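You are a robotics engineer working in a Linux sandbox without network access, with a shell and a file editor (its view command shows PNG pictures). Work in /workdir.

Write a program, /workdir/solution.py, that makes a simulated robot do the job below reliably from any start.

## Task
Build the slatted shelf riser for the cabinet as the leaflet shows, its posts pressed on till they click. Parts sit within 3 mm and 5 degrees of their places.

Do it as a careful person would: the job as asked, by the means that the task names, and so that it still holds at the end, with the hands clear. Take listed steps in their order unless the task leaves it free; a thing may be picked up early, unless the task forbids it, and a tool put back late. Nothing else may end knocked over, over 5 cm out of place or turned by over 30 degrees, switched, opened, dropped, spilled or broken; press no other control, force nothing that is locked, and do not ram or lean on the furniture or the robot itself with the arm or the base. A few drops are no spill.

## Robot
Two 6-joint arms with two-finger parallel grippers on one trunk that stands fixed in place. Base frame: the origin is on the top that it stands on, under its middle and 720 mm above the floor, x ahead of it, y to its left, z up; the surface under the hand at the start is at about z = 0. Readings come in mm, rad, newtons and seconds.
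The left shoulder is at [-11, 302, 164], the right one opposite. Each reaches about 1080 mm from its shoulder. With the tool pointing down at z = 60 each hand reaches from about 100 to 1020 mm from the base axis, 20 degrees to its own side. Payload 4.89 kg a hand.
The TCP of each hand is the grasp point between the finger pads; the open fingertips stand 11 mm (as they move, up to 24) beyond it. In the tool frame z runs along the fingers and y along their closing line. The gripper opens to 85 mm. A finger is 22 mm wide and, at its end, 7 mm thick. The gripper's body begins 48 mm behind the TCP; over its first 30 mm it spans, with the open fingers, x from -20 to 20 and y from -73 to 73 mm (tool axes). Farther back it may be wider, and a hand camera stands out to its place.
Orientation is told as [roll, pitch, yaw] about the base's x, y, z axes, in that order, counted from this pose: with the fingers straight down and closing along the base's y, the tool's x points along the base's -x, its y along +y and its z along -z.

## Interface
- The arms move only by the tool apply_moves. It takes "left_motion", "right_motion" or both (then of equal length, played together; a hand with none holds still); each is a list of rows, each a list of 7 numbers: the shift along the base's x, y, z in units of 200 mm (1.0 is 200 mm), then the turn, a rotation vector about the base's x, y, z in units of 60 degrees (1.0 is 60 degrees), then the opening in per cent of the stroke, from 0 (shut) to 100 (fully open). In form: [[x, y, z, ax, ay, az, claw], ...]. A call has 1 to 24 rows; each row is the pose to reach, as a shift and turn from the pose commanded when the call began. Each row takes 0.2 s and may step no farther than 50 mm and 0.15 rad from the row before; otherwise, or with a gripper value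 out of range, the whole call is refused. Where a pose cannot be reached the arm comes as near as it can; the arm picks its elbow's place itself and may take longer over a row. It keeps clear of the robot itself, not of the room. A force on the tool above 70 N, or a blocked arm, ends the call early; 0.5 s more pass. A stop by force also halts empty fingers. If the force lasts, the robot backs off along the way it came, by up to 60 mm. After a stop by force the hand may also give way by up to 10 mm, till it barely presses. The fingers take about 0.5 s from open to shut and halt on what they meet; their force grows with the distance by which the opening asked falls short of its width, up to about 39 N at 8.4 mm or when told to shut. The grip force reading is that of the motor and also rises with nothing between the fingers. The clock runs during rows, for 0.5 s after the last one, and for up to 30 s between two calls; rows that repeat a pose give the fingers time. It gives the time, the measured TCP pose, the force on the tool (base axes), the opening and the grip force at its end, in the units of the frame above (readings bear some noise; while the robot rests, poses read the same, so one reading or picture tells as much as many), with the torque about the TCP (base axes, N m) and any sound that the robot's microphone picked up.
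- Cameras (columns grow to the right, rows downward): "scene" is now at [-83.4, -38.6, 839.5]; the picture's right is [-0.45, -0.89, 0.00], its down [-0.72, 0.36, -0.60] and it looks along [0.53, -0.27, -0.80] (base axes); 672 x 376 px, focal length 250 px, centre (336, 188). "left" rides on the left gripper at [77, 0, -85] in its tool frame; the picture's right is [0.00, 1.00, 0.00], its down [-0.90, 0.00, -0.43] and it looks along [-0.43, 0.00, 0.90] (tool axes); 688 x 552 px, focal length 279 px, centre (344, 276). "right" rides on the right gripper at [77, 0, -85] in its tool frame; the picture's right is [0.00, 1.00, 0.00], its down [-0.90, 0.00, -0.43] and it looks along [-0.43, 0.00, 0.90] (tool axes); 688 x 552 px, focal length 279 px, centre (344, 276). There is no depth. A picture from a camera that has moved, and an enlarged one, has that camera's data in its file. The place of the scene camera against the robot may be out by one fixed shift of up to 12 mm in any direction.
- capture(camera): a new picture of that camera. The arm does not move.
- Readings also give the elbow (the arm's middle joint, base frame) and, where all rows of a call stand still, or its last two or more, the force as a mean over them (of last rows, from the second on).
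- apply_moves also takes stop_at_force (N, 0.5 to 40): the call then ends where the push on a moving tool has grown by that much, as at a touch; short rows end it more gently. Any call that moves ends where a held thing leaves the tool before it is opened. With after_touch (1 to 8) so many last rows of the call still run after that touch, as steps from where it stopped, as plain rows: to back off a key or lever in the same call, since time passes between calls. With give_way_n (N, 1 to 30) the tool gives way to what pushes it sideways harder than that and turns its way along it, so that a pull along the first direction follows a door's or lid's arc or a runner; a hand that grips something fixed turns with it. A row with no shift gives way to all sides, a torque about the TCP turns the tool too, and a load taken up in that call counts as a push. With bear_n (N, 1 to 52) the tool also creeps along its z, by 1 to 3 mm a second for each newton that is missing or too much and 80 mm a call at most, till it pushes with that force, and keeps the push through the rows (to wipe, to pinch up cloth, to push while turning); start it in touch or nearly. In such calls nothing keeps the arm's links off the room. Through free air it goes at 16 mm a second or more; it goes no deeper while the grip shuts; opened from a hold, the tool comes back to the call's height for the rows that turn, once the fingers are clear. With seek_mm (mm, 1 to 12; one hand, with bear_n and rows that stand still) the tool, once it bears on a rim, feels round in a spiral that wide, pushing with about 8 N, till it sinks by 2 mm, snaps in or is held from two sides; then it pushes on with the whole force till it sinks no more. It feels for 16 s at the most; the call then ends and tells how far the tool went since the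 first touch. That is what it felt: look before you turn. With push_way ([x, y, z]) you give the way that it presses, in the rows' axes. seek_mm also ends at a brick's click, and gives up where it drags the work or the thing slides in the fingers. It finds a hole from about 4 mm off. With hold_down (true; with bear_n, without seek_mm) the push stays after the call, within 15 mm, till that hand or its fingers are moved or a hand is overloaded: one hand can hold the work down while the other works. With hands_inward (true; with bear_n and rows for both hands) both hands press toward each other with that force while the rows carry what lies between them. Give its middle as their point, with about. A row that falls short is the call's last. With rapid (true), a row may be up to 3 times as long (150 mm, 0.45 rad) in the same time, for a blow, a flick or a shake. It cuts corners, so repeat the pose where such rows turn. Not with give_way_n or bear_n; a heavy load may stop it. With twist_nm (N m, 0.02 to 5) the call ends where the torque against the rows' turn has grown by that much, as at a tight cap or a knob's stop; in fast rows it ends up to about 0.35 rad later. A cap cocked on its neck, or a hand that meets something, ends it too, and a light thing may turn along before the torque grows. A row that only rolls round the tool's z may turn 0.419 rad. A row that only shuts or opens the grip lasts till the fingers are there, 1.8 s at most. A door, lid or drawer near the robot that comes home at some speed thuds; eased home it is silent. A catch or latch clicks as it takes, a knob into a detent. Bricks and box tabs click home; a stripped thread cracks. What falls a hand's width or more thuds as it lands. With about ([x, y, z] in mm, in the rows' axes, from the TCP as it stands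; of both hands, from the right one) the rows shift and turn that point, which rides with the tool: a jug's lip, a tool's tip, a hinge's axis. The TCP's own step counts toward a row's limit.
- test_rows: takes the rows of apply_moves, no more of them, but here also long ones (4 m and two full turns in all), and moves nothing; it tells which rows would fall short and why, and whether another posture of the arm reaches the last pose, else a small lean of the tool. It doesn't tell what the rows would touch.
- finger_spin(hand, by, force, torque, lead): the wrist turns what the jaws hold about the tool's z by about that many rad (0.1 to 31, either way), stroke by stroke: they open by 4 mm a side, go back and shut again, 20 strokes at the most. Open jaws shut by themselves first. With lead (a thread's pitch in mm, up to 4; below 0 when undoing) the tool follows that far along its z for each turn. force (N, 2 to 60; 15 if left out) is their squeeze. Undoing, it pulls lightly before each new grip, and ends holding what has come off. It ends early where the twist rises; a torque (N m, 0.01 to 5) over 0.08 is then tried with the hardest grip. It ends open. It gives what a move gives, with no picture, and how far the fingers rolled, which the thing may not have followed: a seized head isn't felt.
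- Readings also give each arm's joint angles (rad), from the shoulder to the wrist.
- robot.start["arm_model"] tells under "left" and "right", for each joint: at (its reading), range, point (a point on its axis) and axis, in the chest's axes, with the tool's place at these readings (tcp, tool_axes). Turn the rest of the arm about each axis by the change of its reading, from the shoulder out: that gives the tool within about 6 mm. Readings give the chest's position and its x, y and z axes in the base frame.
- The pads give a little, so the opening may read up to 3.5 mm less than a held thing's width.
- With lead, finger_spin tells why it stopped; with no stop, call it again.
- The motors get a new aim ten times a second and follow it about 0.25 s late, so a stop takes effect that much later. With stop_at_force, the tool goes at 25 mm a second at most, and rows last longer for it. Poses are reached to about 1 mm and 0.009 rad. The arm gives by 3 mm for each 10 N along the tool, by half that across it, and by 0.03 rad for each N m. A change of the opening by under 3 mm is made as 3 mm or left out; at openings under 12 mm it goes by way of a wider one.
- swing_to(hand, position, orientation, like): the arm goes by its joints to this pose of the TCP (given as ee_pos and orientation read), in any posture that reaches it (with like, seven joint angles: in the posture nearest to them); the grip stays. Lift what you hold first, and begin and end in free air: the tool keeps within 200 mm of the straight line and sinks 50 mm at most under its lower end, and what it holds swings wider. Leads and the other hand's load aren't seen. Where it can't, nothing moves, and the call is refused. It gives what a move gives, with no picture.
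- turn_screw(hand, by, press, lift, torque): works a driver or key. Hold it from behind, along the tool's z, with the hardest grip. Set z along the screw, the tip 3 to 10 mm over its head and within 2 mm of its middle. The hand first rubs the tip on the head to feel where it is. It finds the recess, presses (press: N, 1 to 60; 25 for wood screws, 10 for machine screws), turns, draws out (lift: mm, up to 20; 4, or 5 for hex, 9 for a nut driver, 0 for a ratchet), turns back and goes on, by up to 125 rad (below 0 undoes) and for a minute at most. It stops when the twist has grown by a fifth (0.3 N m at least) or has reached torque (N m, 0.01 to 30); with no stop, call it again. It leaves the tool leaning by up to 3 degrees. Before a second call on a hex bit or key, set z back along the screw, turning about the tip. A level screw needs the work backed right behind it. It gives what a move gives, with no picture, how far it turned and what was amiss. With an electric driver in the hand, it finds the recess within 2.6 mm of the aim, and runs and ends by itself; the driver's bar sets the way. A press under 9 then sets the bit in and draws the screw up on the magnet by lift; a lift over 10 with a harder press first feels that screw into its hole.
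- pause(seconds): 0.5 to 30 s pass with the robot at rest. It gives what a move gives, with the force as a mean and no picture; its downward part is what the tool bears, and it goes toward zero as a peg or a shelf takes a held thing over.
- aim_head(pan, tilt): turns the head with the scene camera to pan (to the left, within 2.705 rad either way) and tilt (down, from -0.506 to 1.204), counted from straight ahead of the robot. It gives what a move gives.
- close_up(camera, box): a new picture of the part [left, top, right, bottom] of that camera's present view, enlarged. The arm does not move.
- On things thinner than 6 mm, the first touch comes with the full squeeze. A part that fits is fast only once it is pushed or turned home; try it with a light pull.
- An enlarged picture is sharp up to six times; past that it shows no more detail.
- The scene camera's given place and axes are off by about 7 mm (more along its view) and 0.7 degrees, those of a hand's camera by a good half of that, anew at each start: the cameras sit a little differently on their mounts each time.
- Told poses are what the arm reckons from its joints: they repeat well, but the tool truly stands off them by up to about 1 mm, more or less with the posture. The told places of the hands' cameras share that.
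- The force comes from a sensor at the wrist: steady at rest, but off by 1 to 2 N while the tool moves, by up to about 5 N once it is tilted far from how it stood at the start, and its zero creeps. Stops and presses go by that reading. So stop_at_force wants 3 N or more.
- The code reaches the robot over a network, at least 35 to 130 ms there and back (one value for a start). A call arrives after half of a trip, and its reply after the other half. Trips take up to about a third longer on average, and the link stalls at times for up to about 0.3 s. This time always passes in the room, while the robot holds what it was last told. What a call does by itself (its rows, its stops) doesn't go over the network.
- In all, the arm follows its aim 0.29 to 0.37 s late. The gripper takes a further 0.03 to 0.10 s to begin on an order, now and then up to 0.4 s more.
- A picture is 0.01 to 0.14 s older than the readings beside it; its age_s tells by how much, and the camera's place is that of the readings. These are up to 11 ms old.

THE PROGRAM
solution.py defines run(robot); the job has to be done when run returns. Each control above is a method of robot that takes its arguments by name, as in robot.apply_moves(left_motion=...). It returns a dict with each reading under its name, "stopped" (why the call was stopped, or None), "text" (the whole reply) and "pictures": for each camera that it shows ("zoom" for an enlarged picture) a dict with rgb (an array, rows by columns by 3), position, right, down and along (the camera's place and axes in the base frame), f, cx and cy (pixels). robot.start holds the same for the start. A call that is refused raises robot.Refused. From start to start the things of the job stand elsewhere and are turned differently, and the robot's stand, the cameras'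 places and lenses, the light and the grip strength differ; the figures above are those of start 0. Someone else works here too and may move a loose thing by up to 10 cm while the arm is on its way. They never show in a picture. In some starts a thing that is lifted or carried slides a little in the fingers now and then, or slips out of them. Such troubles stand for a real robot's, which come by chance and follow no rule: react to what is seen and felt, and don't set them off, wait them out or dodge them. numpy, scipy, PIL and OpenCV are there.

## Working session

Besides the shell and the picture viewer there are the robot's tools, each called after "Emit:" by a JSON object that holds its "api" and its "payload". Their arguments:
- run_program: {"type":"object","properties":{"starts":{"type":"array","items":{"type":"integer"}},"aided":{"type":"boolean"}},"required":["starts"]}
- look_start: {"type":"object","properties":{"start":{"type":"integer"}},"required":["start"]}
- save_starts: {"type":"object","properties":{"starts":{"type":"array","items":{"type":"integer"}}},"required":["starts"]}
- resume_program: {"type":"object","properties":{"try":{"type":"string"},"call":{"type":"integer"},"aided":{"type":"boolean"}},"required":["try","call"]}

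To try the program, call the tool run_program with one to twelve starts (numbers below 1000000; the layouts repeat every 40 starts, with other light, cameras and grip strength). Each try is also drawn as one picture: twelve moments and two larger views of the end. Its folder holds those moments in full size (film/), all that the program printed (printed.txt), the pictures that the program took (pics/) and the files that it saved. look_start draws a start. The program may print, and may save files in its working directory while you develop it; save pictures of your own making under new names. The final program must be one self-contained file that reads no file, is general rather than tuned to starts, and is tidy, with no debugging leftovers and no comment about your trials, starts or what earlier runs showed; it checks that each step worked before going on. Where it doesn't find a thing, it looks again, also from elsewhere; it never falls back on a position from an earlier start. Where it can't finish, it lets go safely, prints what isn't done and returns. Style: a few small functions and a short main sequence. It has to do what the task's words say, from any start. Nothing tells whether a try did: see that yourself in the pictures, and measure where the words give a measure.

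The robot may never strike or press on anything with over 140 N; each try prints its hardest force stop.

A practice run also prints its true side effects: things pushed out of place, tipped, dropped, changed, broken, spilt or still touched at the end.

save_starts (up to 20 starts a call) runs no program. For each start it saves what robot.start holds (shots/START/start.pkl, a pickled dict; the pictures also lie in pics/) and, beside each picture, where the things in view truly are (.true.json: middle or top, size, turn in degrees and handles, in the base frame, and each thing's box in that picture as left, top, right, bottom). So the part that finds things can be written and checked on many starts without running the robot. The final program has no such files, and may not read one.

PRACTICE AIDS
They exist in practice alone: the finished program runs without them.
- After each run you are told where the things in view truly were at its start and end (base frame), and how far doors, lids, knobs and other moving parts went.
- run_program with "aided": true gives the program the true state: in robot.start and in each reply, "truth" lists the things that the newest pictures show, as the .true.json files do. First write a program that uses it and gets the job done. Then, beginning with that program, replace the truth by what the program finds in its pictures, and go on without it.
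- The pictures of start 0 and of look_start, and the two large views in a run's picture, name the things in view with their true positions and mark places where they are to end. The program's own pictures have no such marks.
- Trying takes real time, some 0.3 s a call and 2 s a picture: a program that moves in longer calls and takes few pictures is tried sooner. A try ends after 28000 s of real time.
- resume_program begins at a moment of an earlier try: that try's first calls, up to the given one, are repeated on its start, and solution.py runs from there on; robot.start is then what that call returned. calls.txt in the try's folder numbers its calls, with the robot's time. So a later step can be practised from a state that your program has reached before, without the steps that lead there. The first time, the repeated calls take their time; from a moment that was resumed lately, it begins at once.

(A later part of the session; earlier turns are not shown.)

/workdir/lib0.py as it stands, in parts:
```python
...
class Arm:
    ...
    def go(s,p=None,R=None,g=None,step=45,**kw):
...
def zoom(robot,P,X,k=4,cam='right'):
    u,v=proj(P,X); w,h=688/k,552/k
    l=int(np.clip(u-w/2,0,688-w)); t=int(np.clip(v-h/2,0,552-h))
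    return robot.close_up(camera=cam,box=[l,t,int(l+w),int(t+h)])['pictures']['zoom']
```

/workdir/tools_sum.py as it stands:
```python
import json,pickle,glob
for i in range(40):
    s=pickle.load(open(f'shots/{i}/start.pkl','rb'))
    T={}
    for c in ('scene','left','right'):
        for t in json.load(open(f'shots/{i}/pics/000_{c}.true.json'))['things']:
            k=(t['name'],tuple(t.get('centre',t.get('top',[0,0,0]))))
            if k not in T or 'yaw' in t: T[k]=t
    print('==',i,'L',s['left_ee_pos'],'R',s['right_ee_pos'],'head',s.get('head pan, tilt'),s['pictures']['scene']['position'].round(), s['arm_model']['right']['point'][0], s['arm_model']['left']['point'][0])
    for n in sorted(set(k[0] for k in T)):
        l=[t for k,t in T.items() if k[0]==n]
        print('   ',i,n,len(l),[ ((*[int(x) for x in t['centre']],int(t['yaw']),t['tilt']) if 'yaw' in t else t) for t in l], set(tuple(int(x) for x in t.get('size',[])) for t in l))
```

View /tmp/m0.png

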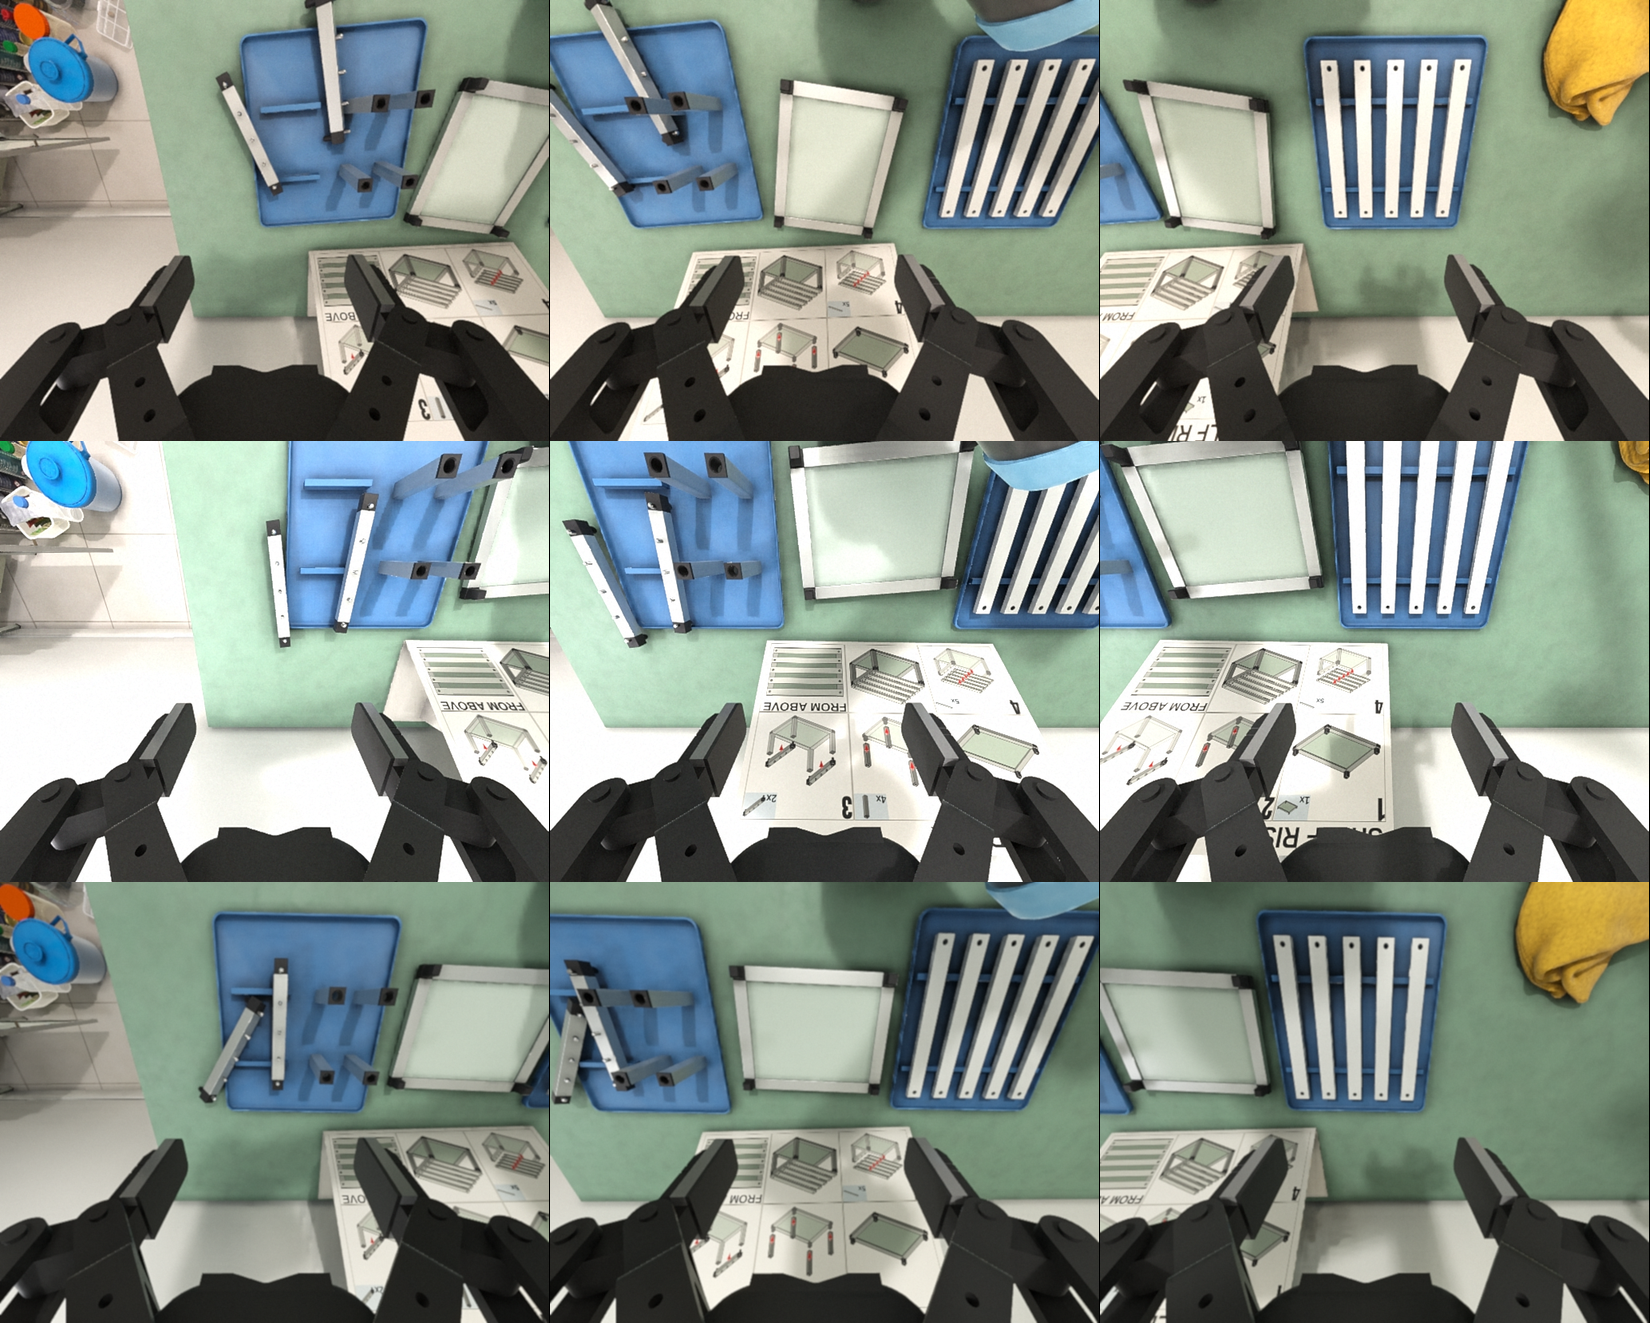

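```bash
cd /workdir
cat > geo.py <<'E'
import itertools

import cv2
import numpy as np
from scipy import ndimage
from scipy.spatial.transform import Rotation

# ---------------------------------------------------------------- poses (mm, degrees)


def pose(xyz=(0, 0, 0), yaw=0.0, pitch=0.0, roll=0.0):
    T = np.eye(4)
    T[:3, :3] = Rotation.from_euler("ZYX", [yaw, pitch, roll], degrees=True).as_matrix()
    T[:3, 3] = xyz
    return T


def from_twist(t):
    T = np.eye(4)
    T[:3, :3] = Rotation.from_rotvec(t[3:], degrees=True).as_matrix()
    T[:3, 3] = t[:3]
    return T


def to_twist(T):
    return np.r_[T[:3, 3], Rotation.from_matrix(T[:3, :3]).as_rotvec(degrees=True)]


def apply(T, points):
    return np.asarray(points, float) @ T[:3, :3].T + T[:3, 3]


def heading(v):
    return np.degrees(np.arctan2(v[1], v[0]))


def wrap(angle, period=360):
    return (angle + period / 2) % period - period / 2


inv, norm = np.linalg.inv, np.linalg.norm
SIGNS = np.array(list(itertools.product((-1, 1), repeat=3)), float)
DOWN = np.diag([-1.0, 1.0, -1.0, 1.0])
E
cat > meas1.py <<'E'
import pickle,json,sys
from geo import *
# colour statistics
for s in (2,7,16,18):
    o=pickle.load(open(f'runs/007_start{s}/survey.pkl','rb'))
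    P=o[1][1]['pictures']['right']; im=P['rgb'].astype(float)
    def px(X):
        d=np.array(X,float)-P['position']; z=d@P['along']
        u,v=P['cx']+P['f']*(d@P['right'])/z,P['cy']+P['f']*(d@P['down'])/z
        return im[int(v)-1:int(v)+2,int(u)-1:int(u)+2].mean((0,1)).round() if 1<v<550 and 1<u<686 else None
    tr=o[1][1]['truth']; F=[t for t in tr if t['name']=='riser frame'][0]; T=pose([*F['centre'][:2],0],F['yaw'])
    print(s,P['f'],'panel',px(apply(T,[0,0,12])),'bars',[px(apply(T,q)) for q in ([0,85,17],[0,-85,17],[110,0,17],[-110,0,17])],'corner',px(apply(T,[110,85,37])),'table',px([T[0,3]-150,-560,0]))
    a=o[1][0]; print(np.array(a['right_ee_pos'])-P['position'],a['right_orientation'],P['along'])
E
python3 meas1.py; python3 - <<'E'
import pickle,numpy as np
for i in range(0,40,4):
    s=pickle.load(open(f'/workdir/shots/{i}/start.pkl','rb'))
    print(i,[ ((np.array(s[h+'_ee_pos'])-s['pictures'][h]['position']).round(1).tolist(),s['pictures'][h]['along'].round(3).tolist(),s['pictures'][h]['f']) for h in ('right',)])
E
```

```text
2 278.9 panel [231. 234. 213.] bars [array([204., 195., 179.]), array([232., 223., 210.]), array([199., 192., 176.]), array([255., 246., 233.])] corner [62. 64. 54.] table [161. 180. 150.]
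[ 76.4  -0.6 -84.1] [-0.004, 0.0, 0.0] [ 0.4315 -0.0011 -0.9021]
7 278.9 panel [208. 222. 204.] bars [array([227., 227., 217.]), array([144., 144., 139.]), array([254., 253., 254.]), array([204., 207., 197.])] corner [72. 71. 71.] table None
[ 76.5  -0.3 -84.4] [-0.004, 0.0, 0.0] [ 0.432  -0.0046 -0.9018]
16 278.9 panel [197. 209. 192.] bars [array([187., 188., 178.]), array([227., 228., 219.]), array([185., 187., 179.]), array([176., 178., 166.])] corner [52. 53. 50.] table [137. 163. 139.]
[ 77.5   0.3 -84. ] [0.002, 0.0, 0.0] [ 0.4301  0.0015 -0.9027]
18 278.9 panel [213. 236. 233.] bars [array([209., 220., 224.]), array([207., 218., 222.]), array([193., 203., 205.]), array([251., 255., 255.])] corner [45. 50. 51.] table [148. 184. 170.]
[ 76.2   0.  -84.3] [-0.003, 0.0, 0.0] [ 0.4313 -0.0021 -0.9022]
0 [([77.3, 0.0, -84.3], [0.43, -0.0, -0.903], 278.9)]
4 [([77.3, 0.9, -83.9], [0.431, 0.0, -0.903], 278.9)]
8 [([77.7, -0.5, -84.5], [0.431, 0.0, -0.902], 278.9)]
12 [([77.2, -0.9, -84.2], [0.429, 0.001, -0.904], 278.9)]
16 [([77.6, 0.1, -84.3], [0.43, 0.001, -0.903], 278.9)]
20 [([77.0, 0.6, -84.3], [0.43, 0.001, -0.903], 278.9)]
24 [([77.3, 1.1, -84.1], [0.43, 0.001, -0.903], 278.9)]
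28 [([76.4, 1.1, -84.1], [0.431, -0.001, -0.902], 278.9)]
32 [([77.1, -0.6, -84.1], [0.43, -0.001, -0.903], 278.9)]
36 [([76.9, -0.8, -84.1], [0.433, -0.002, -0.902], 278.9)]
```

```bash
cd /workdir; cat lib0.py > solution.py; cat >> solution.py <<'E'
import pickle
def E(yaw,pitch): return Rot.from_euler('z',yaw,degrees=True)*Rot.from_euler('y',pitch,degrees=True)
def run(robot):
    a=Arm(robot,'right'); l=Arm(robot,'left')
    l.go([l.p[0],l.p[1],350]); l.go([420,300,350])
    out=[]
    def cap(tag,zs=()):
        rd=robot.pause(seconds=0.5)
        P=robot.capture(camera='right')['pictures']['right']; out.append((tag,rd,P))
        for X,k in zs: out.append((tag+'z',rd,zoom(robot,P,X,k)))
    for yaw in (0,90,-90,-170):
        a.go([345,-450,200],E(yaw*0.5,0)); a.go([345,-450,200],E(yaw,0)); cap('cal')
    a.go([345,-450,200],E(-90,0)); a.go([345,-450,200],E(0,0))
    C=[425.5,-560.5,22]
    a.go([370,-470,120],E(-45,-25)); a.go([385,-515,55]); cap('corner',[(C,3.5)])
    a.go([400,-520,70],E(0,-10)); cap('corner',[(C,3.5)])
    a.go([420,-545,80],E(-90,0)); cap('corner',[(C,3.5)])
    a.go([420,-545,200],E(0,0))
    a.go([400,-700,150],E(0,0)); cap('post',[([390,-700,104],3)])
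    a.go([400,-700,200],E(0,0))
    a.go([390,-790,150],E(90,-20)); a.go([390,-790,100],E(90,-35)); cap('post',[([390,-700,85],3)])
    a.go([390,-790,200],E(0,0))
    a.go([450,-890,90],E(0,0)); cap('rail',[([402,-891,33],3)])
    a.go([370,-890,90],E(0,0)); cap('rail',[([330,-894,33],3)])
    a.go([370,-890,200],E(0,0))
    a.go([330,-960,200],E(90,-20)); a.go([330,-960,60],E(90,-30)); cap('rail',[([330,-894,20],3.5)])
    a.go([330,-960,250],E(0,0)); a.go([400,-500,250]); a.go([440,-165,150]); a.go([460,-165,70]); cap('slat',[([424,-165,24],3.5)])
    a.go([330,-150,200]); cap('slat')
    pickle.dump(out,open('data.pkl','wb'))
E
```

```text
(no output)
```

Emit:
{"api": "run_program", "payload": {"starts": [15]}}

```text
start 15: the program ran to its end; ended at 84 s after 69 calls; force stops 0; side effects: none; picture: runs/008_start15/film.png
truly, at the start (base frame, mm): riser frame middle [340.0, -450.0, 19.0], turned -90.0 degrees; side rail middle [340.0, -765.0, 29.0], turned -90.0 degrees; side rail middle [405.0, -891.0, 22.0], turned 92.0 degrees; slat middle [323.0, -59.0, 19.0], turned -6.0 degrees; slat middle [319.0, -106.0, 19.0], turned -6.0 degrees; slat middle [314.0, -153.0, 19.0], turned -6.0 degrees; slat middle [309.0, -200.0, 19.0], turned -6.0 degrees; slat middle [305.0, -247.0, 19.0], turned -6.0 degrees; corner post middle [290.0, -640.0, 54.0], turned -90.0 degrees; corner post middle [290.0, -700.0, 54.0], turned -90.0 degrees; corner post middle [390.0, -640.0, 54.0], turned -90.0 degrees; corner post middle [390.0, -700.0, 54.0], turned -90.0 degrees; parts tray middle [314.0, -153.0, 7.0], turned -96.0 degrees; leaflet middle [616.0, -505.0, 133.0], turned -86.0 degrees; parts tray middle [340.0, -730.0, 11.0], turned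 -90.0 degrees; yellow t-shirt middle [182.0, 150.0, 22.0], its own corners (two of the hem, then the upper outer ends) [[131.0, 127.0, 3.0], [186.0, 156.0, 2.0], [214.0, 88.0, 1.0], [138.0, 265.0, 1.0]], the middle of its top edge [227.0, 185.0, 2.0], 22% lying open
truly, at the end (base frame, mm): riser frame middle [340.0, -450.0, 19.0], turned -90.0 degrees; side rail middle [405.0, -891.0, 22.0], turned 92.0 degrees; slat middle [323.0, -59.0, 19.0], turned -6.0 degrees; slat middle [319.0, -106.0, 19.0], turned -6.0 degrees; slat middle [314.0, -153.0, 19.0], turned -6.0 degrees; slat middle [309.0, -200.0, 19.0], turned -6.0 degrees; slat middle [305.0, -247.0, 19.0], turned -6.0 degrees; parts tray middle [314.0, -153.0, 7.0], turned -96.0 degrees; yellow t-shirt middle [182.0, 150.0, 22.0], its own corners (two of the hem, then the upper outer ends) [[131.0, 127.0, 3.0], [186.0, 156.0, 2.0], [214.0, 88.0, 1.0], [138.0, 265.0, 1.0]], the middle of its top edge [227.0, 185.0, 2.0], 22% lying open
```

```bash
cd /workdir; cat > vis.py <<'E'
from geo import *

# ---------------------------------------------------------------- shapes

METAL, BLACK, HAND = 1, 2, 3


class Shape:
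    """Boxes (middle, size, material) and round holes (middle, radius), with points along their edges."""

    def __init__(self, boxes, holes=()):
        self.mid = np.array([b[0] for b in boxes], float)
        self.half = np.array([b[1] for b in boxes], float) / 2
        self.material = np.array([b[2] for b in boxes])
        self.corners = self.mid[:, None] + SIGNS * self.half[:, None]
        marks = []
        for corners in self.corners:
            for a, b in itertools.combinations(range(8), 2):
                span = corners[b] - corners[a]
                if a ^ b in (1, 2, 4) and norm(span) > 4:
                    n = int(np.clip(norm(span) / 3.5, 2, 24))
                    marks += [(corners[a] + span * (k + 1) / (n + 1), span / norm(span), 0) for k in range(n)]
        for middle, radius in holes:
            for a in np.radians(np.arange(0, 360, 22.5)):
                marks.append((middle + radius * np.array([np.cos(a), np.sin(a), 0]), (-np.sin(a), np.cos(a), 0), 1))
        self.points, self.tangents, self.on_hole = (np.array(column) for column in zip(*marks))


class Thing:
    def __init__(self, shape, T):
        self.shape, self.T = shape, T


def cast(origin, rays, things):
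    """First hit of each ray: how far along it, on which material, and the normal of that face."""
    depth, material, normal = np.full(len(rays), np.inf), np.zeros(len(rays), int), np.zeros((len(rays), 3))
    index = np.arange(len(rays))
    for thing in things:
        s, R = thing.shape, thing.T[:3, :3]
        slope = 1 / (rays @ R + 1e-12)[:, None]
        middle, spread = (s.mid - (origin - thing.T[:3, 3]) @ R) * slope, s.half * abs(slope)
        enter = (middle - spread).max(2)
        enter[(enter > (middle + spread).min(2)) | (enter < 0)] = np.inf
        box = enter.argmin(1)
        hit = enter[index, box] < depth
        depth[hit], material[hit] = enter[index, box][hit], s.material[box[hit]]
        normal[hit] = R.T[(middle - spread)[index, box].argmax(1)[hit]]
    return depth, material, normal


# ---------------------------------------------------------------- pictures

MOUNT = np.array([[0, -0.9028, -0.4301, 77], [1, 0, 0, 0], [0, -0.4301, 0.9028, -84.2], [0, 0, 0, 1]])


def tip_reach(gap):
    """How far the fingertips stand beyond the TCP at this opening."""
    return float(np.interp(gap, [0, 20, 40, 60, 85], [24, 23.5, 22, 18.5, 11]))


def hand_boxes(gap):
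    tip, boxes = tip_reach(gap), [((0, 0, -64), (44, 76, 32), HAND)]
    for side in (-1, 1):
        boxes += [((0, side * (gap / 2 + 4), tip - 19), (23, 9, 39), HAND),
                  ((0, side * (gap / 2 + 10), tip - 27), (18, 12, 30), HAND),
                  ((0, side * (gap / 2 + 16), tip - 47), (30, 34, 22), HAND),
                  ((0, side * (gap / 4 + 30), tip - 67), (40, gap / 2 + 56, 34), HAND)]
    return boxes


class View:
    """One picture of the right hand's camera. mount_error is the calibration that all views share."""
    mount_error = np.eye(4)

    def __init__(self, picture, gap):
        self.f, self.centre = picture["f"], np.array([picture["cx"], picture["cy"]])
        self.rgb = cv2.GaussianBlur(picture["rgb"].astype(np.float32), (0, 0), 0.7)
        self.size = np.array(self.rgb.shape[1::-1])
        self.told = np.eye(4)
        self.told[:3] = np.array([picture[k] for k in ("right", "down", "along", "position")]).T
        self.told = from_twist(to_twist(self.told))
        self.tool = from_twist(to_twist(self.told @ inv(MOUNT)))
        self.hand = Thing(Shape(hand_boxes(gap)), self.tool)

    @property
    def T(self):
        return self.told @ View.mount_error

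    def project(self, points):
        local = apply(inv(self.T), points)
        depth = np.maximum(local[..., 2], 1e-3)
        return self.centre - 0.5 + self.f * local[..., :2] / depth[..., None], depth

    def rays(self, pixels):
        return np.c_[(pixels + 0.5 - self.centre) / self.f, np.ones(len(pixels))] @ self.T[:3, :3].T

    def inside(self, pixels, margin=0):
        return ((pixels.T >= margin) & (pixels.T <= self.size[:, None] - 1 - margin)).all(0)


def sample(image, pixels):
    flat = pixels.reshape(len(pixels), -1, 2).astype(np.float32)
    values = cv2.remap(image, flat, None, cv2.INTER_LINEAR, borderMode=cv2.BORDER_REPLICATE)
    return values.reshape(pixels.shape[:-1] + image.shape[2:])


# ---------------------------------------------------------------- fitting a shape to the edges in pictures


def expected_edges(view, thing, others):
    """The thing's edge points that this view should show, and on which side of each it is darker (0: unknown)."""
    s = thing.shape
    pixel, depth, normal = edge_normals(view, thing.T, s.points, s.tangents)
    keep = np.flatnonzero(view.inside(pixel, 3) & (depth > 20))
    pixel, depth, step = pixel[keep], depth[keep], normal[keep] * (0.3 * view.f / depth[keep])[:, None]
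    scene = [thing, view.hand, *others]
    (d0, m0, n0), (d1, m1, n1) = (cast(view.T[:3, 3], view.rays(pixel + k * step), scene) for k in (-1, 1))
    visible = (np.minimum(d0, d1) > depth - 2.5) & (np.minimum(d0, d1) < depth + 2.5) & (m0 != HAND) & (m1 != HAND)
    crease = (m0 == METAL) & ((abs((n0 * n1).sum(1)) < 0.9) | (np.maximum(d0, d1) > depth + 5))
    hole = s.on_hole[keep] == 1
    facing = np.sign((view.T[:3, 3] - thing.T[:3, 3]) @ thing.T[:3, 2])
    lighter = np.where(hole, -facing, (m0 == BLACK) * 1.0 - (m1 == BLACK))
    chosen = visible & ((m0 != m1) | crease | hole)
    return keep[chosen], lighter[chosen]


def edge_normals(view, T, points, tangents):
    pixel, depth = view.project(apply(T, points))
    run = view.project(apply(T, points + 0.1 * tangents))[0] - pixel
    return pixel, depth, np.c_[-run[:, 1], run[:, 0]] / (norm(run, axis=1)[:, None] + 1e-9)


def match_edges(view, thing, chosen, lighter, reach):
    """Looks up to reach mm across each expected edge for the real one; gives points, normals and pixels found."""
    points = thing.shape.points[chosen]
    pixel, depth, normal = edge_normals(view, thing.T, points, thing.shape.tangents[chosen])
    scale = view.f / depth
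    step = np.maximum(reach * scale / 10, 0.5)
    across = np.arange(-12, 13)[None, :, None, None] * (step[:, None] * normal)[:, None, None]
    length = np.where(thing.shape.on_hole[chosen] == 1, 0.15, 0.5) * scale
    along = np.arange(-2, 3)[None, None, :, None] * (length[:, None] * normal[:, ::-1] * (1, -1))[:, None, None]
    profile = sample(view.rgb, pixel[:, None, None] + across + along).mean(2)
    change = profile[:, 2:] - profile[:, :-2]
    slope = norm(change, axis=2) * (change.sum(2) * lighter[:, None] >= 0)
    peak = (slope[:, 1:-1] >= slope[:, :-2]) & (slope[:, 1:-1] > slope[:, 2:])
    contrast = slope[:, 1:-1] / (profile[:, 2:-2].mean(2) + 40)
    merit = peak * (contrast > 0.05) * np.sqrt(contrast) * np.exp(-np.linspace(-1, 1, 21) ** 2)
    best, row = merit.argmax(1), np.arange(len(points))
    a, b, c = (slope[row, best + k] for k in range(3))
    offset = (best - 10 + 0.5 * (a - c) / np.minimum(a - 2 * b + c, -1e-6)) * step
    found = merit[row, best] > 0
    return points[found], normal[found], (pixel + offset[:, None] * normal)[found]


def edge_equations(view, T, points, normal, target):
    """Distances (mm) from the projected points to their edges, their slopes by thing and by camera, pixel sizes."""
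    relative = inv(view.T) @ T
    local = apply(relative, points)
    pixel, depth = view.project(apply(T, points))
    miss = ((pixel - target) * normal).sum(1) * depth / view.f
    grad = np.c_[normal, -(normal * local[:, :2]).sum(1) / depth]
    own = grad @ relative[:3, :3]
    slopes = np.c_[own, np.radians(np.cross(points, own)), -grad, -np.radians(np.cross(local, grad))]
    return miss, slopes, depth / view.f


def fit(thing, views, spread, others=(), reaches=(6, 3, 1.5, 1), calibrate=False):
    """Moves the thing, within about spread (3 mm and 3 degree values, own axes), till its edges lie on those
    in the views. Gives the share of its edges that were found there."""
    start, n = thing.T, 12 if calibrate else 6
    prior = 1 / np.r_[spread, 4, 4, 4, 0.4, 0.4, 0.4][:n] ** 2
    share = 0.0
    for reach in reaches:
        edges = [(view, *expected_edges(view, thing, others)) for view in views]
        edges = [e for e in edges if len(e[1])]
        if not edges:
            return 0.0
        for _ in range(2):
            matches = [(view, match_edges(view, thing, chosen, lighter, reach)) for view, chosen, lighter in edges]
            for _ in range(3):
                miss, slopes, size = map(np.concatenate, zip(*(edge_equations(v, thing.T, *m) for v, m in matches)))
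                noise = np.hypot(0.2 * reach, 0.5 * size)
                weight = 0.3 / noise ** 2 / (1 + (miss / noise) ** 2)
                state = np.r_[to_twist(inv(start) @ thing.T), to_twist(View.mount_error)][:n]
                J = slopes[:, :n]
                step = -np.linalg.solve((J.T * weight) @ J + np.diag(prior), (J.T * weight) @ miss + prior * state)
                thing.T = thing.T @ from_twist(step[:6])
                if calibrate:
                    View.mount_error = View.mount_error @ from_twist(step[6:])
        share = (abs(miss) < np.hypot(0.5, 0.8 * size)).sum() / sum(len(e[1]) for e in edges)
    return float(share)
E
cat > dbg.py <<'E'
from vis import *
import vis
def draw(view,things,others=(),hand=False,k=1,wire=False,reach=1.5):
    im=np.ascontiguousarray(np.clip(view.rgb,0,255).astype(np.uint8)); im=cv2.resize(im,None,fx=k,fy=k,interpolation=cv2.INTER_CUBIC)
    P=lambda p:tuple(int(round(x*16)) for x in (np.clip(p,-3000,3000)+0.5)*k-0.5)
    for t in list(things)+([view.hand] if hand else []):
        if wire or t is view.hand:
            for c in t.shape.corners:
                px,d=view.project(apply(t.T,c))
                for a,b in itertools.combinations(range(8),2):
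                    if a^b in (1,2,4) and min(d[a],d[b])>5: cv2.line(im,P(px[a]),P(px[b]),(255,255,0) if t is view.hand else (255,0,0),1,cv2.LINE_AA,4)
            continue
        ch,li=expected_edges(view,t,[o for o in list(things)+list(others) if o is not t])
        if not len(ch): continue
        px,_=view.project(apply(t.T,t.shape.points[ch]))
        pts,n,tg=match_edges(view,t,ch,li,reach)
        for p in tg: cv2.circle(im,P(p),24,(0,255,0),-1,cv2.LINE_AA,4)
        for p in px: cv2.circle(im,P(p),20,(255,0,0),-1,cv2.LINE_AA,4)
    return im
def sheet(ims,path,cols=3,sc=1):
    h=max(i.shape[0] for i in ims); w=max(i.shape[1] for i in ims)
    W=np.zeros((h*((len(ims)+cols-1)//cols),w*cols,3),np.uint8)
    for i,m in enumerate(ims): W[(i//cols)*h:(i//cols)*h+m.shape[0],(i%cols)*w:(i%cols)*w+m.shape[1]]=m
    if sc!=1: W=cv2.resize(W,None,fx=sc,fy=sc,interpolation=cv2.INTER_AREA)
    cv2.imwrite(path,W[...,::-1])
np.set_printoptions(precision=2,suppress=True,linewidth=150)
E
cat > meas2.py <<'E'
import pickle
from dbg import *
D=pickle.load(open('runs/008_start15/data.pkl','rb'))
V=[View(P,85) for t,r,P in D]
for (t,r,P),v in zip(D,V):
    if t[-1]!='z':
        o=r['right_orientation']; T=pose(r['right_ee_pos'],*np.degrees(o[::-1]))@DOWN
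        print(t,to_twist(inv(T)@v.tool))
def frame(top=17,bot=4,bw=19,sp=15,ch=2.5,cb=19,ct=17):
    b=[]
    for s in (-1,1):
        b+=[((0,s*85.5,(top+bot)/2),(202,bw,top-bot),METAL),((s*110.5,0,(top+bot)/2),(bw,152,top-bot),METAL)]
        for q in (-1,1):
            b+=[((s*110.5,q*85.5,(ct+bot)/2),(cb,cb,ct-bot),BLACK),((s*110.5,q*85.5,(ct+37-ch)/2),(sp,sp,37-ch-ct),BLACK),((s*110.5,q*85.5,37-ch/2),(sp-2*ch,sp-2*ch,ch),BLACK)]
    b+=[((0,0,top-5),(202,152,2),0)]
    return Shape(b)
F=Thing(frame(),pose([340,-450,0],-90))
print(fit(F,V[:4],[5,5,.1,.01,.01,3],calibrate=True,reaches=(8,6,4,3,2,1.5,1,1)),F.T[:3,3],heading(F.T[:3,0]),to_twist(View.mount_error))
for v in V[:10]:
    G=Thing(F.shape,F.T.copy()); print(fit(G,[v],[3,3,3,1,1,1],reaches=(2,1,1)),to_twist(inv(F.T)@G.T))
sheet([draw(V[i],[F],hand=i==0) for i in (0,1,2,5,7,9)],'/tmp/m0.png')
E
python3 meas2.py
```

```text
cal [-0.7   0.84  0.18  0.02  0.02  0.02]
cal [-1.22 -0.37  0.18 -0.11 -0.01  0.05]
cal [ 0.63  0.59  0.34  0.03 -0.    0.01]
cal [ 0.37 -0.7   0.09  0.05 -0.07  0.05]
corner [ 0.15  1.24 -0.06  0.02  0.06 -0.04]
corner [-0.52  0.69  0.38 -0.03  0.09  0.02]
corner [0.71 0.42 0.13 0.12 0.03 0.06]
post [-0.85  0.87  0.22  0.02  0.05 -0.05]
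post [-0.68 -0.36  0.27 -0.06  0.03  0.1 ]
rail [-0.61  0.71  0.11 -0.    0.09  0.01]
rail [-0.71  0.85  0.31 -0.01  0.09 -0.01]
rail [-0.36 -0.31  0.26  0.01 -0.01  0.08]
slat [-0.75  1.11  0.15 -0.07  0.07 -0.03]
slat [-0.69  0.66  0.02  0.01  0.04  0.03]
0.775260257195346 [ 339.3  -449.52   -0.  ] -89.8781667815466 [-0.29 -3.56 -4.51  0.04  0.14  0.07]
0.7682926829268293 [ 0.16 -0.07  0.08 -0.13  0.09  0.02]
0.7955665024630542 [-0.19 -0.02 -0.15 -0.17 -0.07  0.03]
0.770935960591133 [-0.02  0.04 -0.05 -0.04  0.06 -0.05]
0.7761557177615572 [ 0.05  0.04  0.12 -0.15  0.04  0.  ]
0.9063829787234042 [-0.08 -0.49 -0.03 -0.01  0.03  0.12]
0.8252427184466019 [ 0.34  0.1  -0.19 -0.31  0.15  0.04]
0.8296296296296296 [ 0.38  0.09 -0.35 -0.28  0.12  0.1 ]
0.8518518518518519 [ 0.77  1.16 -0.83 -0.62  0.44  0.09]
0.8979591836734694 [ 0.03 -0.07 -0.05 -0.25  0.19 -0.03]
0.9466666666666667 [-0.6  -0.22  1.97 -0.83  0.66 -0.15]
```

View /tmp/m0.png

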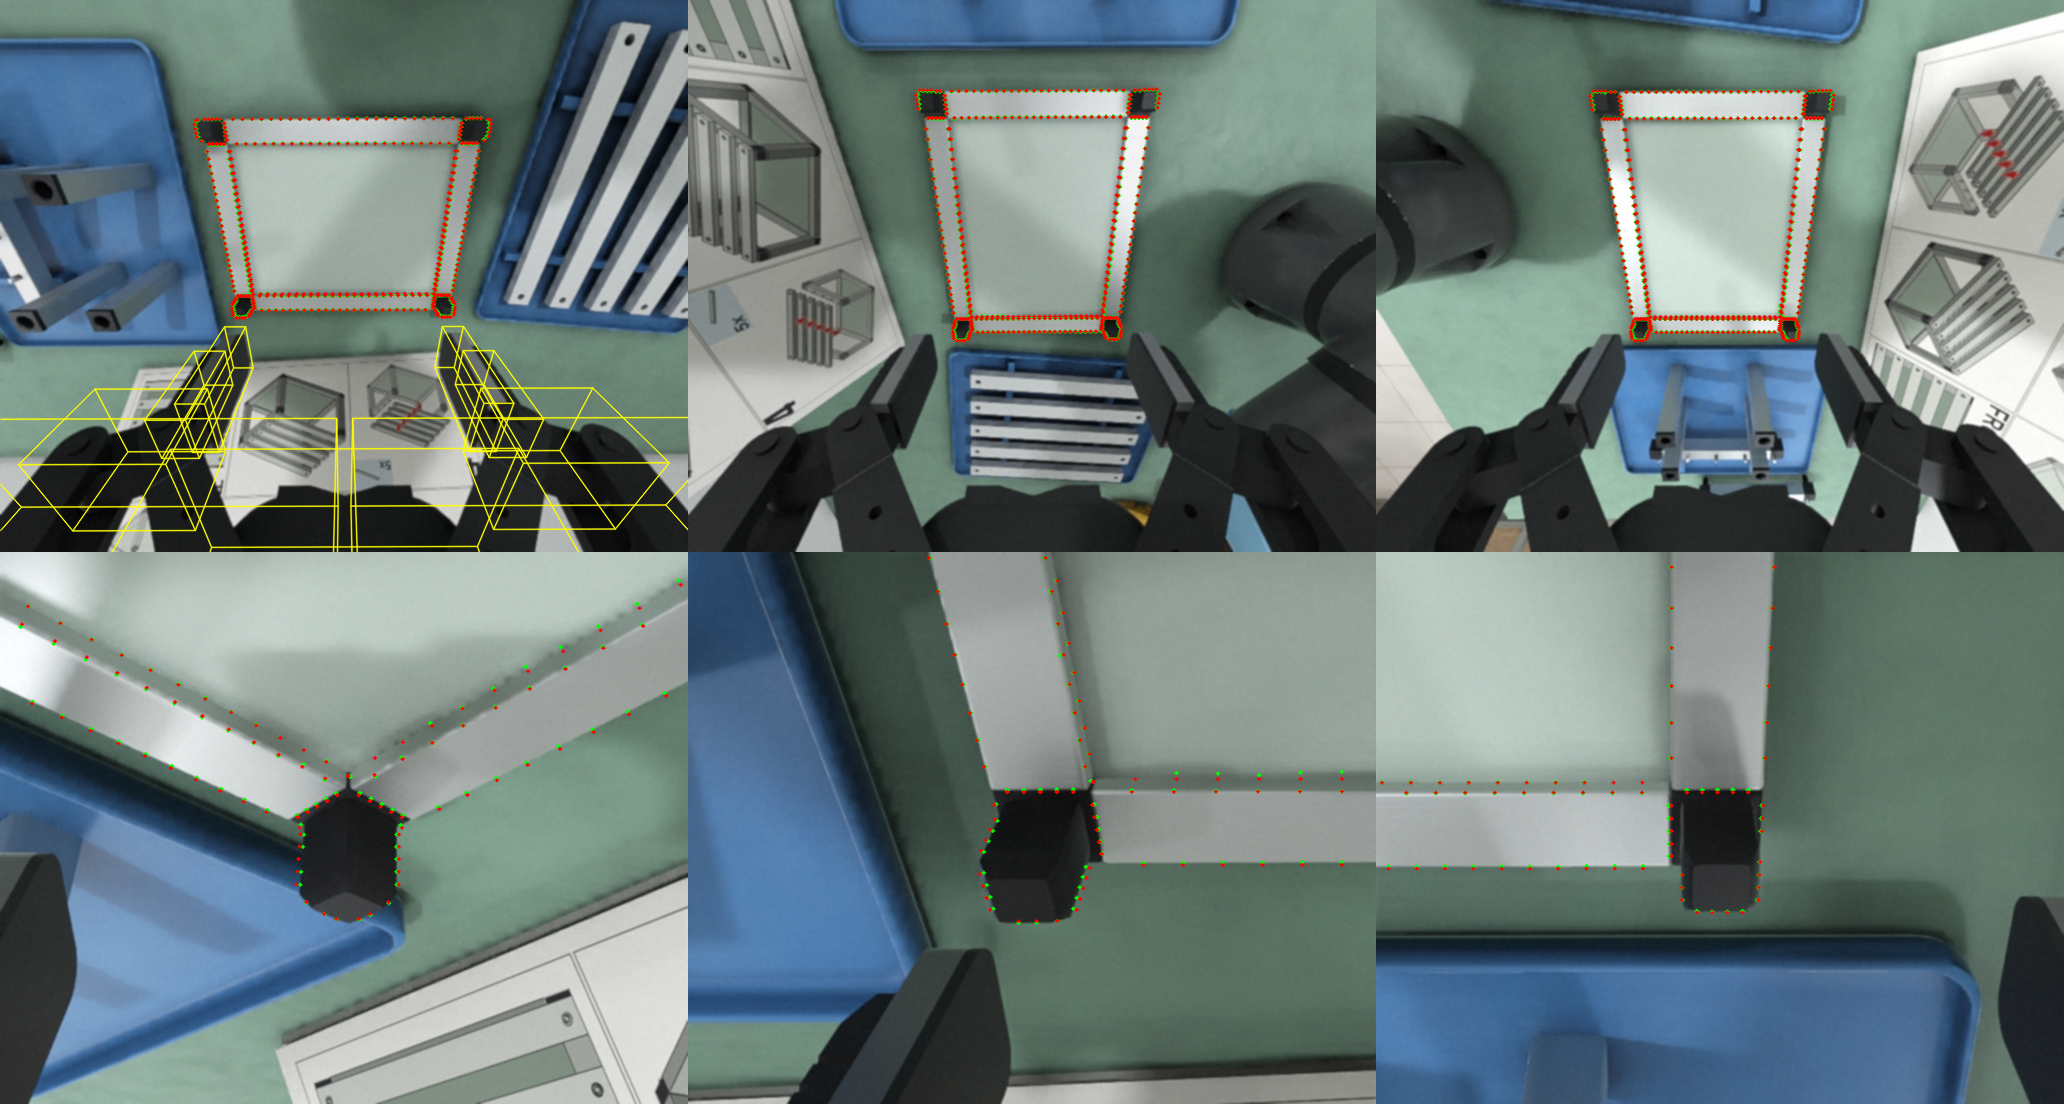

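```bash
cd /workdir; cat > meas3.py <<'E'
import pickle
from dbg import *
D=pickle.load(open('runs/008_start15/data.pkl','rb'))
V=[View(P,85) for t,r,P in D]
print([ (i,t) for i,(t,r,P) in enumerate(D)])
def frame(top=17,bot=4,bw=19,sp=15,ch=2.5,chh=4,cb=19,ct=17,st=37,pan=4,X=110.5,Y=85.5):
    b=[]
    for s in (-1,1):
        b+=[((0,s*Y,(top+bot)/2),(2*X-cb,bw,top-bot),METAL),((s*X,0,(top+bot)/2),(bw,2*Y-cb,top-bot),METAL)]
        for q in (-1,1):
            b+=[((s*X,q*Y,(ct+bot)/2),(cb,cb,ct-bot),BLACK),((s*X,q*Y,(ct+st-chh)/2),(sp,sp,st-chh-ct),BLACK),((s*X,q*Y,st-chh/2),(sp-2*ch,sp-2*ch,chh),BLACK)]
    b+=[((0,0,top-pan-1),(202,152,2),0)]
    return Shape(b)
def post(w=19,cap=3,cw=19,r=6.5,L=100):
    return Shape([((0,0,(L-cap)/2),(w,w,L-cap),METAL),((0,0,L-cap/2),(cw,cw,cap),BLACK)],[(np.array([0,0,L]),r)])
def rail(w=19,h=19,cb=19,cw=19,Y=85.5,pw=8,pl=13):
    b=[((0,0,0),(2*Y-cb,w,h),METAL)]
    for s in (-1,1): b+=[((s*Y,0,0),(cb,cw,cw),BLACK),((s*Y,0,-9.5-pl/2),(pw,pw,pl),BLACK)]
    return Shape(b)
def slat(L=240,w=22,h=10,r=3.5,X=110.5):
    return Shape([((0,0,-h/2),(L,w,h),METAL)],[(np.array([s*X,0,0]),r) for s in (-1,1)])
def cost(t,views):
    c=[]
    for v in views:
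        ch,li=expected_edges(v,t,[])
        if not len(ch): continue
        m,_,size=edge_equations(v,t.T,*match_edges(v,t,ch,li,1.2))
        w=1/np.hypot(0.2,0.5*size)
        c.append(np.r_[1-np.exp(-(m*w)**2/2),np.ones(len(ch)-len(m))].mean())
    return np.mean(c)
def tune(mk,par,T,views,spread,rounds=2,cal=False):
    def ev(p):
        t=Thing(mk(**p),T.copy()); e=View.mount_error.copy(); fit(t,views,spread,reaches=(1.2,),calibrate=cal); c=cost(t,views); View.mount_error=e; return c
    for r in range(rounds):
        for k in par:
            ds=np.array([-.8,-.4,0,.4,.8])/(r+1); cs=np.array([ev({**par,k:par[k]+d}) for d in ds])
            a=np.polyfit(ds,cs,2); d=np.clip(-a[1]/2/a[0],ds[0],ds[-1]) if a[0]>0 else ds[cs.argmin()]
            par[k]=round(par[k]+d,2)
        t=Thing(mk(**par),T.copy()); fit(t,views,spread,reaches=(1.2,1),calibrate=cal); T=t.T
        print(par,round(cost(t,views),3),T[:3,3],to_twist(View.mount_error))
    return t
if __name__=='__main__':
    F=Thing(frame(),pose([340,-450,0],-90))
    fit(F,V[:10],[5,5,.1,.01,.01,3],calibrate=True,reaches=(8,6,4,3,2,1.5,1,1)); print(F.T[:3,3],to_twist(View.mount_error))
    F=tune(frame,dict(bw=19,sp=15,ch=2.5,chh=4,cb=19,ct=17,st=37,pan=4,X=110.5,Y=85.5),F.T,V[:10],[5,5,.1,.01,.01,3],cal=True)
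    P=Thing(post(),pose([390,-700,4])); print(fit(P,V[10:14],[3,3,3,1,1,3]),to_twist(P.T))
    P=tune(post,dict(w=19,cap=3,cw=19,r=6.5),P.T,V[10:14],[3,3,3,1,1,3])
    R=Thing(rail(),pose([405,-891,24.5],2)); print(fit(R,V[14:20],[3,3,3,2,2,3]),to_twist(R.T))
    R=tune(rail,dict(w=19,h=19,cb=19,cw=19,Y=85.5,pw=8,pl=13),R.T,V[14:20],[3,3,3,1,1,3])
    S=Thing(slat(),pose([314,-153,24],-6)); print(fit(S,V[20:],[3,3,3,1,1,3]),to_twist(S.T))
    S=tune(slat,dict(L=240,w=22,h=10,r=3.5,X=110.5),S.T,V[20:],[3,3,3,1,1,3])
    sheet([draw(V[i],[F,P,R,S]) for i in (11,13,15,17,19,21)],'/tmp/m0.png')
E
time python3 meas3.py
```

```text
[(0, 'cal'), (1, 'cal'), (2, 'cal'), (3, 'cal'), (4, 'corner'), (5, 'cornerz'), (6, 'corner'), (7, 'cornerz'), (8, 'corner'), (9, 'cornerz'), (10, 'post'), (11, 'postz'), (12, 'post'), (13, 'postz'), (14, 'rail'), (15, 'railz'), (16, 'rail'), (17, 'railz'), (18, 'rail'), (19, 'railz'), (20, 'slat'), (21, 'slatz'), (22, 'slat')]
[ 339.28 -449.51   -0.04] [-0.24 -3.12 -4.48  0.11  0.11  0.22]
{'bw': np.float64(18.66), 'sp': np.float64(14.2), 'ch': np.float64(1.7), 'chh': np.float64(3.2), 'cb': np.float64(19.48), 'ct': np.float64(16.38), 'st': np.float64(37.07), 'pan': np.float64(3.99), 'X': np.float64(110.28), 'Y': np.float64(85.39)} 0.275 [ 339.36 -449.54   -0.05] [-0.23 -3.04 -3.95  0.14  0.1   0.22]
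{'bw': np.float64(18.58), 'sp': np.float64(13.99), 'ch': np.float64(1.5), 'chh': np.float64(3.6), 'cb': np.float64(19.28), 'ct': np.float64(15.98), 'st': np.float64(37.06), 'pan': np.float64(4.07), 'X': np.float64(110.19), 'Y': np.float64(85.33)} 0.263 [ 339.38 -449.56   -0.04] [-0.21 -3.04 -3.83  0.15  0.1   0.21]
0.672972972972973 [ 389.66 -698.41    3.44    0.28    0.13   -1.63]
{'w': np.float64(18.64), 'cap': np.float64(2.63), 'cw': np.float64(18.92), 'r': np.float64(6.95)} 0.451 [ 389.61 -698.47    3.16] [-0.21 -3.04 -3.83  0.15  0.1   0.21]
{'w': np.float64(18.64), 'cap': np.float64(3.03), 'cw': np.float64(18.91), 'r': np.float64(6.67)} 0.446 [ 389.59 -698.53    3.45] [-0.21 -3.04 -3.83  0.15  0.1   0.21]
0.8614457831325302 [ 404.61 -889.17   24.3     1.71    0.27    2.24]
{'w': np.float64(18.85), 'h': np.float64(18.2), 'cb': np.float64(18.86), 'cw': np.float64(18.2), 'Y': np.float64(85.1), 'pw': np.float64(7.2), 'pl': np.float64(12.49)} 0.283 [ 404.27 -889.4    24.78] [-0.21 -3.04 -3.83  0.15  0.1   0.21]
{'w': np.float64(18.58), 'h': np.float64(18.09), 'cb': np.float64(18.81), 'cw': np.float64(18.1), 'Y': np.float64(85.16), 'pw': np.float64(7.17), 'pl': np.float64(12.89)} 0.261 [ 404.32 -889.44   24.82] [-0.21 -3.04 -3.83  0.15  0.1   0.21]
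0.6035502958579881 [ 314.18 -153.08   24.86   -0.13    0.3    -5.51]
{'L': np.float64(239.2), 'w': np.float64(22.19), 'h': np.float64(9.72), 'r': np.float64(2.7), 'X': np.float64(109.7)} 0.483 [ 314.39 -153.08   26.38] [-0.21 -3.04 -3.83  0.15  0.1   0.21]
{'L': np.float64(239.6), 'w': np.float64(22.25), 'h': np.float64(9.32), 'r': np.float64(2.5), 'X': np.float64(109.5)} 0.468 [ 314.65 -153.13   26.27] [-0.21 -3.04 -3.83  0.15  0.1   0.21]
real	0m31.425s
user	0m31.388s
sys	0m0.204s
```

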